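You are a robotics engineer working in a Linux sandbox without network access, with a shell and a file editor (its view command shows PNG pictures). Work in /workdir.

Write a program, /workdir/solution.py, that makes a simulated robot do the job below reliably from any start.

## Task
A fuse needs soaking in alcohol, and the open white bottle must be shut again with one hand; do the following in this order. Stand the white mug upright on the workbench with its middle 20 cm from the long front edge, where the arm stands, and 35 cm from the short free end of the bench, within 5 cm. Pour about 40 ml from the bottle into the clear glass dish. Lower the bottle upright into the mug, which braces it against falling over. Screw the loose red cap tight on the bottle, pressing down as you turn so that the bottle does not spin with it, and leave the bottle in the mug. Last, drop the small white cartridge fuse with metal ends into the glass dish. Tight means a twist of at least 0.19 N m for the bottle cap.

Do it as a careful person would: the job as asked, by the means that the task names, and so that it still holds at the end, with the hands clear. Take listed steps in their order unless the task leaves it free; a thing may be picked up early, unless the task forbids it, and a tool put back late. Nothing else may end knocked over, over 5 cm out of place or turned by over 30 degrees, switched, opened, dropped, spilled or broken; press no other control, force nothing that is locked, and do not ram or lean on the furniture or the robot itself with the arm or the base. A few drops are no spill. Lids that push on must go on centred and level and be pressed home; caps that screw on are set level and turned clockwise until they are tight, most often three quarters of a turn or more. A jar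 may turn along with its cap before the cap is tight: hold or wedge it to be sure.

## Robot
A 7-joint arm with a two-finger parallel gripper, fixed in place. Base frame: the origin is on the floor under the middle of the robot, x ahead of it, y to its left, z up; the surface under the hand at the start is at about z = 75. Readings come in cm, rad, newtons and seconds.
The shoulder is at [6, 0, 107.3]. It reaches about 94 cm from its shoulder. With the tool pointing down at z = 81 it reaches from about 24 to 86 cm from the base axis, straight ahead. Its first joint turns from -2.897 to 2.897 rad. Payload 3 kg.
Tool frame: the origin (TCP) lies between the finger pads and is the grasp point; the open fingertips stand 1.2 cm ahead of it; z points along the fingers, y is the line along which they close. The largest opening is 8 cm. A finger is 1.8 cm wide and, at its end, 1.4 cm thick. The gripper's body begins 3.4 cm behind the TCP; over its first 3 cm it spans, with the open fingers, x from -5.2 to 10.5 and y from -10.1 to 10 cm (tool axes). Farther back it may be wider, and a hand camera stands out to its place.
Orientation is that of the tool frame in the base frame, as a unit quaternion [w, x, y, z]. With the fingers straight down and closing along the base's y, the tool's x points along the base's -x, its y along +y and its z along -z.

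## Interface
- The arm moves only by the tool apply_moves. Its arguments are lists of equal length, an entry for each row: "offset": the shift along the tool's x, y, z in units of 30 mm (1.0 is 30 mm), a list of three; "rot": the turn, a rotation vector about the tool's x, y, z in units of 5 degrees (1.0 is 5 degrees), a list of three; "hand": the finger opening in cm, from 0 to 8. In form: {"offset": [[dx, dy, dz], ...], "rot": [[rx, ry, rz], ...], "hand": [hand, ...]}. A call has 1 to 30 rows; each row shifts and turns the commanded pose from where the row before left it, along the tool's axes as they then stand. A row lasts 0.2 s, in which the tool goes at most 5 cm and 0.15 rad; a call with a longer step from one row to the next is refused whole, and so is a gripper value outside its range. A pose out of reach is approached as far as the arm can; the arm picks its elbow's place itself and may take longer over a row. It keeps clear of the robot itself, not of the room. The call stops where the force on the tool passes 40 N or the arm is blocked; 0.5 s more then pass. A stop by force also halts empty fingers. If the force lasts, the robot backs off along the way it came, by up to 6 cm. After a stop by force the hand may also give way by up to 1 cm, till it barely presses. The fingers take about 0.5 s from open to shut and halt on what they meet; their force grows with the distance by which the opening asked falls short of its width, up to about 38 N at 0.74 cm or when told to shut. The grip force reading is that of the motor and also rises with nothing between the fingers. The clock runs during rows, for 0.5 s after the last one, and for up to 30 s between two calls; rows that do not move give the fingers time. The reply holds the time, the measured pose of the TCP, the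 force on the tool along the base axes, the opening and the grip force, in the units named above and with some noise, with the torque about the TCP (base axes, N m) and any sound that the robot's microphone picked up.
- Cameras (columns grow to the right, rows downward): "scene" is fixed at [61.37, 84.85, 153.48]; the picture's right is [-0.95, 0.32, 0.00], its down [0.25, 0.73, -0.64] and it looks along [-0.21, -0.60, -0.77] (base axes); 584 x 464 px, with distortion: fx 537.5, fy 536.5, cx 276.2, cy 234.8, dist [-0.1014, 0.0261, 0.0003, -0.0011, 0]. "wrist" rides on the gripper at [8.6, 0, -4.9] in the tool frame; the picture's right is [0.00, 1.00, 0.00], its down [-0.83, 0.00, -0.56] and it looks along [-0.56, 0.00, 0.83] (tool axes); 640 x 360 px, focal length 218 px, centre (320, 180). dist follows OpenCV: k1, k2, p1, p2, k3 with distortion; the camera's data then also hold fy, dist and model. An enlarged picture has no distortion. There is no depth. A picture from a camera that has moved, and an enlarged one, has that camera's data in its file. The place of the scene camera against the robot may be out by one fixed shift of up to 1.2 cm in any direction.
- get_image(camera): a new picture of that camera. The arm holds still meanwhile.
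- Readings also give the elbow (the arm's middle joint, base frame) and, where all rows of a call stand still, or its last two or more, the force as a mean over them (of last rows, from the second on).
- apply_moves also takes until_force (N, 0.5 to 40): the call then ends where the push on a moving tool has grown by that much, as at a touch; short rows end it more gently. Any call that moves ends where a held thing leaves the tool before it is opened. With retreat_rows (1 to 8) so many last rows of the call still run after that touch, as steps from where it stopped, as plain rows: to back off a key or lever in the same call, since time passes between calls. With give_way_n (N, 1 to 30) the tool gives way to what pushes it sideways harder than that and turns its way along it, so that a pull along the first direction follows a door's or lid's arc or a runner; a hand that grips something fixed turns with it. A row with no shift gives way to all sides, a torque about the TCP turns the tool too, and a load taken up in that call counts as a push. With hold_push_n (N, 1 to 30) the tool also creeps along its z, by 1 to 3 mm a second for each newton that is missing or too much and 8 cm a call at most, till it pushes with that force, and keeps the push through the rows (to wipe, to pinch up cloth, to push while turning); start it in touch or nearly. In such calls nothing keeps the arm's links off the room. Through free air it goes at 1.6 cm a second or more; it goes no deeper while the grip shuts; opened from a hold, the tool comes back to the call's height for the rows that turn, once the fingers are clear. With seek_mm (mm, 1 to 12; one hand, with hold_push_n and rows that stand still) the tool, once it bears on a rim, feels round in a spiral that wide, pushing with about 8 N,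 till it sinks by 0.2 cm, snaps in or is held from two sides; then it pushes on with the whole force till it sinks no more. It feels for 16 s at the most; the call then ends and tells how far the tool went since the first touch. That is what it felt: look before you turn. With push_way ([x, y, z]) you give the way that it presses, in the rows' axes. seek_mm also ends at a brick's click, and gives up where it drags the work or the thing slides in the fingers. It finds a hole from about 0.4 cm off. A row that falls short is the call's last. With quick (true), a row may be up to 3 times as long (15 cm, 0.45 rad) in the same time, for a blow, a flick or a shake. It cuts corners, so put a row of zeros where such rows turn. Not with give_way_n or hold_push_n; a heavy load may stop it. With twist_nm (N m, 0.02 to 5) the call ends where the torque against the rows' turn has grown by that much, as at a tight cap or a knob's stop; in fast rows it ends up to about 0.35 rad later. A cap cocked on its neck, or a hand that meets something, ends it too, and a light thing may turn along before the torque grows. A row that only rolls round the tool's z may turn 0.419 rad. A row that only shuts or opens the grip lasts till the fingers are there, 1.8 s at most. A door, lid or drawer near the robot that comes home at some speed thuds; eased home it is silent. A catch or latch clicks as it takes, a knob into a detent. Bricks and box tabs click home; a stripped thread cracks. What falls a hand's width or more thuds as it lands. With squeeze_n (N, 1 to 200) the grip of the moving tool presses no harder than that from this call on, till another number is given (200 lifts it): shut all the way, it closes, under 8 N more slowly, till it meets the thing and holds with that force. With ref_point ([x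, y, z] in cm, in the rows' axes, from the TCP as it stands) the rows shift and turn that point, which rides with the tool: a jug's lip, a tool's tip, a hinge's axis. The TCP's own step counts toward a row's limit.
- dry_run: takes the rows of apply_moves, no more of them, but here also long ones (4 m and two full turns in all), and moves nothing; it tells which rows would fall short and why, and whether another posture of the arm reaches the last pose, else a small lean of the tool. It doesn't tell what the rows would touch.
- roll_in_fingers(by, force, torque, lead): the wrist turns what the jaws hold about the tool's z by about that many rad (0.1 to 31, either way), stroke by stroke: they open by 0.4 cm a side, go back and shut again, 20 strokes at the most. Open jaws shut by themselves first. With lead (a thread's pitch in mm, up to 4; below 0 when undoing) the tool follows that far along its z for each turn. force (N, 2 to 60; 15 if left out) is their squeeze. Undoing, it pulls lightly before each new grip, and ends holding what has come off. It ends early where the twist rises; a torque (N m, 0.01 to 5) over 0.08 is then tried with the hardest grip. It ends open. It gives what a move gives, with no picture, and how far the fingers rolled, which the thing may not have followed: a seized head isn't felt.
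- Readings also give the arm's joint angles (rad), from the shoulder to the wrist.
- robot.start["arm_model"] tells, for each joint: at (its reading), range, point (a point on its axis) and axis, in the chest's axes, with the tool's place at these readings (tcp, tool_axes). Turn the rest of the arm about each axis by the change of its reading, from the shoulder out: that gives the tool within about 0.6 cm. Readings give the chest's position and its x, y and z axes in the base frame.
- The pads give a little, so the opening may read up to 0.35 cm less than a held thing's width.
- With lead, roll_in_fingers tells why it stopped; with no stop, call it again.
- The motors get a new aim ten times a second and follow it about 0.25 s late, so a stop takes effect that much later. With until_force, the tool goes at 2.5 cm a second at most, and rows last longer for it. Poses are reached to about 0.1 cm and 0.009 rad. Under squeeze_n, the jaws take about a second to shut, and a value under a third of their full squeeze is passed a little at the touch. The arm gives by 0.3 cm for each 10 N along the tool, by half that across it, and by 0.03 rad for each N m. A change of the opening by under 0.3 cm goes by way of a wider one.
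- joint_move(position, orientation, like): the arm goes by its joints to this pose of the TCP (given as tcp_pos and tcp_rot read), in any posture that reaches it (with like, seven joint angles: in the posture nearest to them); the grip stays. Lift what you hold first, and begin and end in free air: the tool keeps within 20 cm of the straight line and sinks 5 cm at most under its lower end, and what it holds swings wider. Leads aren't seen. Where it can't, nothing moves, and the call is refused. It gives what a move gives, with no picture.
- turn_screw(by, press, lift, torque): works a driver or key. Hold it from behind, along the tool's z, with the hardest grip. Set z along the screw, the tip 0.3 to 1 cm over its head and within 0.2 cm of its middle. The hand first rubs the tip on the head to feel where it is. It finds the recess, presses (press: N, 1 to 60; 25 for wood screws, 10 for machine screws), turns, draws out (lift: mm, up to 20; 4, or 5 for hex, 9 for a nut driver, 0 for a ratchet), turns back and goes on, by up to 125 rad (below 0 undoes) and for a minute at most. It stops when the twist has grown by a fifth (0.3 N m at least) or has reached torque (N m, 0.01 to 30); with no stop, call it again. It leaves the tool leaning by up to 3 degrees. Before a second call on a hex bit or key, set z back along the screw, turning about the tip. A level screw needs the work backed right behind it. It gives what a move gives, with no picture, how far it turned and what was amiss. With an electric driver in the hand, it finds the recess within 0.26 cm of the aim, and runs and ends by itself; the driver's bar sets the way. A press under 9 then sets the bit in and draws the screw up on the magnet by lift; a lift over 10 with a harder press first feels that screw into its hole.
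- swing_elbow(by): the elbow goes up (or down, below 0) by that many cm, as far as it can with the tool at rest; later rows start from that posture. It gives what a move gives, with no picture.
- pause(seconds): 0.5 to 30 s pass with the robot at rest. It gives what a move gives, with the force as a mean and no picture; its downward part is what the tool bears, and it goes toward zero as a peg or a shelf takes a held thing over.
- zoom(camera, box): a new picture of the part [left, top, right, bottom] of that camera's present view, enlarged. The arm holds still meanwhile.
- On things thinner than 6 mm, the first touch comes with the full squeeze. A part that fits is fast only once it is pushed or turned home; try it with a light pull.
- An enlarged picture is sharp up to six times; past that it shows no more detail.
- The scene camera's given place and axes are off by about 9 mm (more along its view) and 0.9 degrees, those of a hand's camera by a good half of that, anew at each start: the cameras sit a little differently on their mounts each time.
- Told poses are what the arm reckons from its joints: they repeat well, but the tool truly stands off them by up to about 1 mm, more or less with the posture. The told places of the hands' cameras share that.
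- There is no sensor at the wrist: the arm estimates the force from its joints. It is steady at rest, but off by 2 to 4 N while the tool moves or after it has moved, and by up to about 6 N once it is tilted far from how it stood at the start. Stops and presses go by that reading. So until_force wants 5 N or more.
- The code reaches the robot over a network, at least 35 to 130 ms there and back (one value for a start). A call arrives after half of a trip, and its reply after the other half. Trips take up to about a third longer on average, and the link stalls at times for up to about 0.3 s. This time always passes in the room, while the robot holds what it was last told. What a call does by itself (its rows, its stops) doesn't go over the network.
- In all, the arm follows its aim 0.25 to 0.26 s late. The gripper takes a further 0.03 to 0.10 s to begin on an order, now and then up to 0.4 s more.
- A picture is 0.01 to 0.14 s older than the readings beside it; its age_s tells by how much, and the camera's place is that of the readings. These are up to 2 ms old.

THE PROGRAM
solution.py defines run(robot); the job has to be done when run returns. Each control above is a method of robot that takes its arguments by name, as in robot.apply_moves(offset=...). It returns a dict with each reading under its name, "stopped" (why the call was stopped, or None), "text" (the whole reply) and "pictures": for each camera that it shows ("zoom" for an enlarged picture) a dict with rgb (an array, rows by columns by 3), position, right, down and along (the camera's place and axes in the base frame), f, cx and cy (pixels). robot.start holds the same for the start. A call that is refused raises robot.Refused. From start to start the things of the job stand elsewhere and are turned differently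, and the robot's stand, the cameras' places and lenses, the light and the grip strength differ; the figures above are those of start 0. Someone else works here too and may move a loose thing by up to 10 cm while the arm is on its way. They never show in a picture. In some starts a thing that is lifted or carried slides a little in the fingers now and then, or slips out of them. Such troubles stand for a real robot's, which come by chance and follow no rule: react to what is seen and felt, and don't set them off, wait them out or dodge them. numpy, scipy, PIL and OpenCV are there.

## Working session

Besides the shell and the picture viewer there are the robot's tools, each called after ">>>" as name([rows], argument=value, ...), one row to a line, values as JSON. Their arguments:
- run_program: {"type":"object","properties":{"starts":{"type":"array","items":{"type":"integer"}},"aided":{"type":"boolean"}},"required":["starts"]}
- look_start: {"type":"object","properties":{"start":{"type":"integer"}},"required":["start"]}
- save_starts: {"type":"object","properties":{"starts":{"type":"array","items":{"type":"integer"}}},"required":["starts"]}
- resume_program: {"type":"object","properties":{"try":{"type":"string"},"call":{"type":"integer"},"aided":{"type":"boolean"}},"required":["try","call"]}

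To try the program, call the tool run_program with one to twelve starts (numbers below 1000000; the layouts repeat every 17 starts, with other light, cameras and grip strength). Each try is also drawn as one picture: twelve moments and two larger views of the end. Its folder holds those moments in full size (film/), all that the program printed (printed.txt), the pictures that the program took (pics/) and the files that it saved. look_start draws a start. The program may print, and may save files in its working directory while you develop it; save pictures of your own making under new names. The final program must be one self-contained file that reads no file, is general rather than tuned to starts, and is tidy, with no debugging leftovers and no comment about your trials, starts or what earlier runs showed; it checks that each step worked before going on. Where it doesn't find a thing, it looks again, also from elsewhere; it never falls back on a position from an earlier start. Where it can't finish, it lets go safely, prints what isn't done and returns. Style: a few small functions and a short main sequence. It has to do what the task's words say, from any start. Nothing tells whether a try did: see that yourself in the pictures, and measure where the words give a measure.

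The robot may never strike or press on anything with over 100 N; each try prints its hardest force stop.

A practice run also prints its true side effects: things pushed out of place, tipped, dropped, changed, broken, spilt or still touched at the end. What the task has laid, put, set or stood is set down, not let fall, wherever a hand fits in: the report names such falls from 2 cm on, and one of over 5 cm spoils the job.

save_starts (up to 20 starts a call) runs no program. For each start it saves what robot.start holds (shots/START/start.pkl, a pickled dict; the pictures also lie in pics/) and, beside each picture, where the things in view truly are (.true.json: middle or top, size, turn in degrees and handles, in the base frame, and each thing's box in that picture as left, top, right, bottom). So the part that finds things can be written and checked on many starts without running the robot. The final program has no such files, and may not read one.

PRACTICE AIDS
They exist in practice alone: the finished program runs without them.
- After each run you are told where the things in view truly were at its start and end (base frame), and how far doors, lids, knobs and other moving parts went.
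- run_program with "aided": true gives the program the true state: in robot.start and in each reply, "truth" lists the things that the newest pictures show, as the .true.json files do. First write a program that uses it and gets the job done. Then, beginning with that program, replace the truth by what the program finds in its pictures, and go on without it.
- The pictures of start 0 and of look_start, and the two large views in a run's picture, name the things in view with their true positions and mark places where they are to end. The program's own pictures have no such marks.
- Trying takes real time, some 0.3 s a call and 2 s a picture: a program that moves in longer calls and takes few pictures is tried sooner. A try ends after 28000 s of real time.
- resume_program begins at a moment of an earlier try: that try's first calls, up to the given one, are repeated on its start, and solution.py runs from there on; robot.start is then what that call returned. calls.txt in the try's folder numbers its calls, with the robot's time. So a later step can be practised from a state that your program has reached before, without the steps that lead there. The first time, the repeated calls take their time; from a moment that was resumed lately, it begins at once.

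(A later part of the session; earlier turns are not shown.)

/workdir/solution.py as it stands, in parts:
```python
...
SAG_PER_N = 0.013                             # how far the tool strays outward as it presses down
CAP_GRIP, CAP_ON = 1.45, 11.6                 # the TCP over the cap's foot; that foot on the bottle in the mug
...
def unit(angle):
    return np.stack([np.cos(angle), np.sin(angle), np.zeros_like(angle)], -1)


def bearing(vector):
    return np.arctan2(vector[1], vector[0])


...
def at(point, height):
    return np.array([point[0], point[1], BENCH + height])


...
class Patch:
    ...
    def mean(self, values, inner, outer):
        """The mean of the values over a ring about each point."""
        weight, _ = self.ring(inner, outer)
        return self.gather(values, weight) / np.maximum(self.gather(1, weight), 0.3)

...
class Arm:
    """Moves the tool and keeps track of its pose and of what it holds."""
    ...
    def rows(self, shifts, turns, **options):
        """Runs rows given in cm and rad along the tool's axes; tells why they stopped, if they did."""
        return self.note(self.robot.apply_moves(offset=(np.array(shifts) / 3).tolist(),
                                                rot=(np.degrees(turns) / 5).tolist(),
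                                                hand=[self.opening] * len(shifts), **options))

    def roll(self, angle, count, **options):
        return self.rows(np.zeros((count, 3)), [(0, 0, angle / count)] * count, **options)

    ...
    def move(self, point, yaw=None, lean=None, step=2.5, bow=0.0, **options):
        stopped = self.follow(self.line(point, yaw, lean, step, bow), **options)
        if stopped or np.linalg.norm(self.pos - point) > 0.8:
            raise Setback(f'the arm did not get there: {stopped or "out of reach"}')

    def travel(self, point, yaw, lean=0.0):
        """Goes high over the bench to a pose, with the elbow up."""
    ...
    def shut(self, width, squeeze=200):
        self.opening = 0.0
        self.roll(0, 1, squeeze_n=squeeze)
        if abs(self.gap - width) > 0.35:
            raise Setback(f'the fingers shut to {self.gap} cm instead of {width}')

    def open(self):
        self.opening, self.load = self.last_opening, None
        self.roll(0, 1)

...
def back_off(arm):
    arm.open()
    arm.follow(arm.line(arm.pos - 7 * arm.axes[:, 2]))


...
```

>>> resume_program(try="039_start144", call=246, aided=true)

```text
start 144: the program ran to its end; ended at 466 s after 100 calls; force stops 0; side effects: none; picture: runs/041_start144/film.png
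truly, at the start (base frame, cm): mug middle [58.4, 19.7, 79.7], turned -121.0 degrees; workbench top top [80.6, 45.3, 75.0], turned -135.0 degrees; alcohol bottle middle [43.8, 48.4, 80.9], turned 175.0 degrees; glass dish middle [55.7, 43.4, 76.6], turned 55.0 degrees; cartridge fuse middle [31.8, 48.8, 75.3], turned -135.0 degrees; bottle cap middle [43.8, 36.8, 75.7], turned -135.0 degrees
truly, at the end (base frame, cm): mug middle [28.0, 66.3, 79.7], turned -131.0 degrees; workbench top top [80.6, 45.3, 75.0], turned -135.0 degrees; alcohol bottle middle [29.4, 67.2, 81.6], turned -67.0 degrees; glass dish middle [55.7, 43.4, 76.6], turned 54.0 degrees; bottle cap middle [29.4, 67.2, 87.1], turned 177.0 degrees; cross screwdriver middle [49.9, 76.0, 76.5], turned -130.0 degrees; magnifying glass middle [26.2, 96.9, 75.9], turned -115.0 degrees; antistatic brush middle [60.9, 76.5, 75.6], turned -127.0 degrees; controller board middle [61.5, 61.5, 75.8], turned -38.0 degrees
truly, parts that move: fume extractor switch turns from -12 (shut) to 12 (open) degrees: -12 at the start, -12 to -12 on the way, -12 at the end; extractor rotor turns from 0 (shut) to 360 (open) degrees: 0 at the start, 0 to 0 on the way, 0 at the end
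cap [29.3, 67.1, 87.1] tilt 0 bottle [29.3, 67.1, 81.6]
before cap -40.0 bottle 74.0
after part 0 cap -87.0 bottle 26.0
after part 1 cap -135.0 bottle -21.0
after part 2 cap 177.0 bottle -67.0
air -0.037 +- 0.015  on cap 0.200 +- 0.021  twist 0.237
end cap 177.0 bottle -67.0
```

```bash
cd /workdir; cat > dev/probe_twist2.py <<'E'


def run(robot):
    arm = Arm(robot)
    arm.opening = arm.last_opening = 5.2
    def truth():
        return {t['name']: t for t in robot.get_image(camera='wrist')['truth']}
    arm.travel(at((28, 52), 34), 1.1, 0.17)
    T = truth(); cap = np.array(T['bottle cap']['centre'], float)
    def rel(tag):
        T = truth()
        c, b = T.get('bottle cap', {}).get('yaw'), T.get('alcohol bottle', {}).get('yaw')
        print(tag, 'cap', c, 'bottle', b, 'rel', None if None in (c, b) else (c - b) % 360)
        return np.array(T['bottle cap']['centre'], float) if 'bottle cap' in T else cap
    rel('before')
    yaw = bearing(cap) + 2.0
    arm.travel(at(cap, 23), yaw)
    A, C, P = [], [], []
    for rep in range(2):
        arm.move(at(cap, CAP_ON + CAP_GRIP + 2.5), yaw)
        a = []
        for _ in range(36):
            arm.roll(np.radians(4), 3); a.append(arm.twist)
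        arm.move(at(cap, CAP_ON + CAP_GRIP + 2.5), yaw)
        cap = rel('top')
        arm.move(at(cap, CAP_ON + CAP_GRIP + 2.5), yaw)
        arm.move(at(cap, CAP_ON + CAP_GRIP - 0.25), yaw, step=0.7)
        t = []
        for part in range(3):
            sag = SAG_PER_N * 35 * unit(bearing(arm.pos))
            arm.shut(3.25)
            arm.rows([-sag @ arm.axes / 8] * 8, np.zeros((8, 3)), hold_push_n=30)
            for i in range(12):
                down = np.clip(0.04 * (35 - arm.push), -0.1, 0.15)
                s = arm.rows([(0, 0, down / 3)] * 3, [(0, 0, np.radians(4) / 3)] * 3)
                if s:
                    print('stopped', s); break
                if i >= 3:
                    t.append(arm.twist); P.append(arm.push)
            arm.rows([sag @ arm.axes / 6] * 6, np.zeros((6, 3)), hold_push_n=2)
            arm.open()
            arm.move(at(arm.pos, CAP_ON + CAP_GRIP - 0.25))
            rel('after part %d' % part)
        print('rep', rep, 'air %.3f cap %.3f' % (np.mean(a), np.mean(t)))
        A += a; C += t
        arm.move(at(arm.pos, CAP_ON + CAP_GRIP + 2.5))
    A, C = np.array(A), np.array(C)
    print('push %.1f air %.3f +- %.3f  on cap %.3f +- %.3f  twist %.3f' % (np.mean(P), A.mean(), A.std() / len(A) ** .5, C.mean(), C.std() / len(C) ** .5, C.mean() - A.mean()))
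    back_off(arm)
    rel('end')
E
cat dev/final_038.py dev/probe_twist2.py > solution.py
```

```text
(no output)
```

>>> resume_program(try="039_start149", call=250, aided=true)

```text
start 149: the program ran to its end; ended at 634 s after 199 calls; force stops 0; side effects: none; picture: runs/042_start149/film.png
truly, at the start (base frame, cm): mug middle [63.8, 27.6, 79.7], turned 106.0 degrees; workbench top top [84.1, 48.8, 75.0], turned -135.0 degrees; alcohol bottle middle [50.4, 50.4, 80.9], turned -26.0 degrees; glass dish middle [58.0, 43.8, 76.6], turned -135.0 degrees; cartridge fuse middle [35.4, 52.3, 75.3], turned -135.0 degrees
truly, at the end (base frame, cm): mug middle [33.0, 71.0, 79.7], turned 88.0 degrees; workbench top top [84.1, 48.8, 75.0], turned -135.0 degrees; alcohol bottle middle [32.5, 68.9, 81.6], turned -70.0 degrees; glass dish middle [58.0, 43.8, 76.6], turned -135.0 degrees; bottle cap middle [32.5, 68.9, 87.1], turned 14.0 degrees; cross screwdriver middle [53.4, 79.5, 76.5], turned -130.0 degrees; magnifying glass middle [29.7, 100.4, 75.9], turned -115.0 degrees; antistatic brush middle [64.5, 80.1, 75.6], turned -127.0 degrees; controller board middle [65.1, 65.1, 75.8], turned -38.0 degrees
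truly, parts that move: fume extractor switch turns from -12 (shut) to 12 (open) degrees: -12 at the start, -12 to -12 on the way, -12 at the end; extractor rotor turns from 0 (shut) to 360 (open) degrees: 0 at the start, 0 to 0 on the way, 0 at the end
before cap -66.0 bottle -155.0 rel 89.0
top cap -66.0 bottle -155.0 rel 89.0
after part 0 cap -113.0 bottle 159.0 rel 88.0
after part 1 cap -161.0 bottle 113.0 rel 86.0
after part 2 cap 152.0 bottle 66.0 rel 86.0
rep 0 air 0.046 cap 0.293
top cap 152.0 bottle 66.0 rel 86.0
after part 0 cap 107.0 bottle 22.0 rel 85.0
after part 1 cap 61.0 bottle -23.0 rel 84.0
after part 2 cap 14.0 bottle -70.0 rel 84.0
rep 1 air 0.025 cap 0.281
push 34.8 air 0.036 +- 0.007  on cap 0.287 +- 0.012  twist 0.251
end cap 14.0 bottle -70.0 rel 84.0
```

```bash
cd /workdir; cp dev/final_038.py solution.py; for d in runs/038_start* runs/039_start*; do cmp -s solution.py $d/solution.py && printf "same " || printf "DIFF($d) "; done; echo; python3 -c "import ast;ast.parse(open('solution.py').read());print('parses')"; grep -c "^def run" solution.py; grep -nE "truth|open\(['\"]|pickle|start[ _]?[0-9]" solution.py; for d in runs/038_start* runs/039_start*; do echo "${d##*_}: $(tr '\n' '|' < $d/printed.txt)"; done
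```

```text
same same same same same same same same same same same same same same same same same 
parses
1
start133: The dish holds about 39 ml.|All done.|
start134: The dish holds about 40 ml.|drop_fuse: the fuse has been moved|All done.|
start135: The dish holds about 41 ml.|All done.|
start136: The dish holds about 40 ml.|All done.|
start137: The dish holds about 42 ml.|All done.|
start138: The dish holds about 41 ml.|All done.|
start139: The dish holds about 42 ml.|All done.|
start140: place_mug: the mug has been moved|The dish holds about 43 ml.|All done.|
start141: place_mug: the mug slid in the fingers|The dish holds about 37 ml.|lower_bottle: the bottle slipped out of the fingers|All done.|
start142: The dish holds about 42 ml.|All done.|
start143: pour: the bottle slid in the fingers|The dish holds about 41 ml.|drop_fuse: the fuse has been moved|All done.|
start144: The dish holds about 38 ml.|All done.|
start145: The dish holds about 42 ml.|All done.|
start146: The dish holds about 43 ml.|All done.|
start147: place_mug: the mug has been moved|The dish holds about 41 ml.|All done.|
start148: The dish holds about 40 ml.|All done.|
start149: The dish holds about 37 ml.|All done.|
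```

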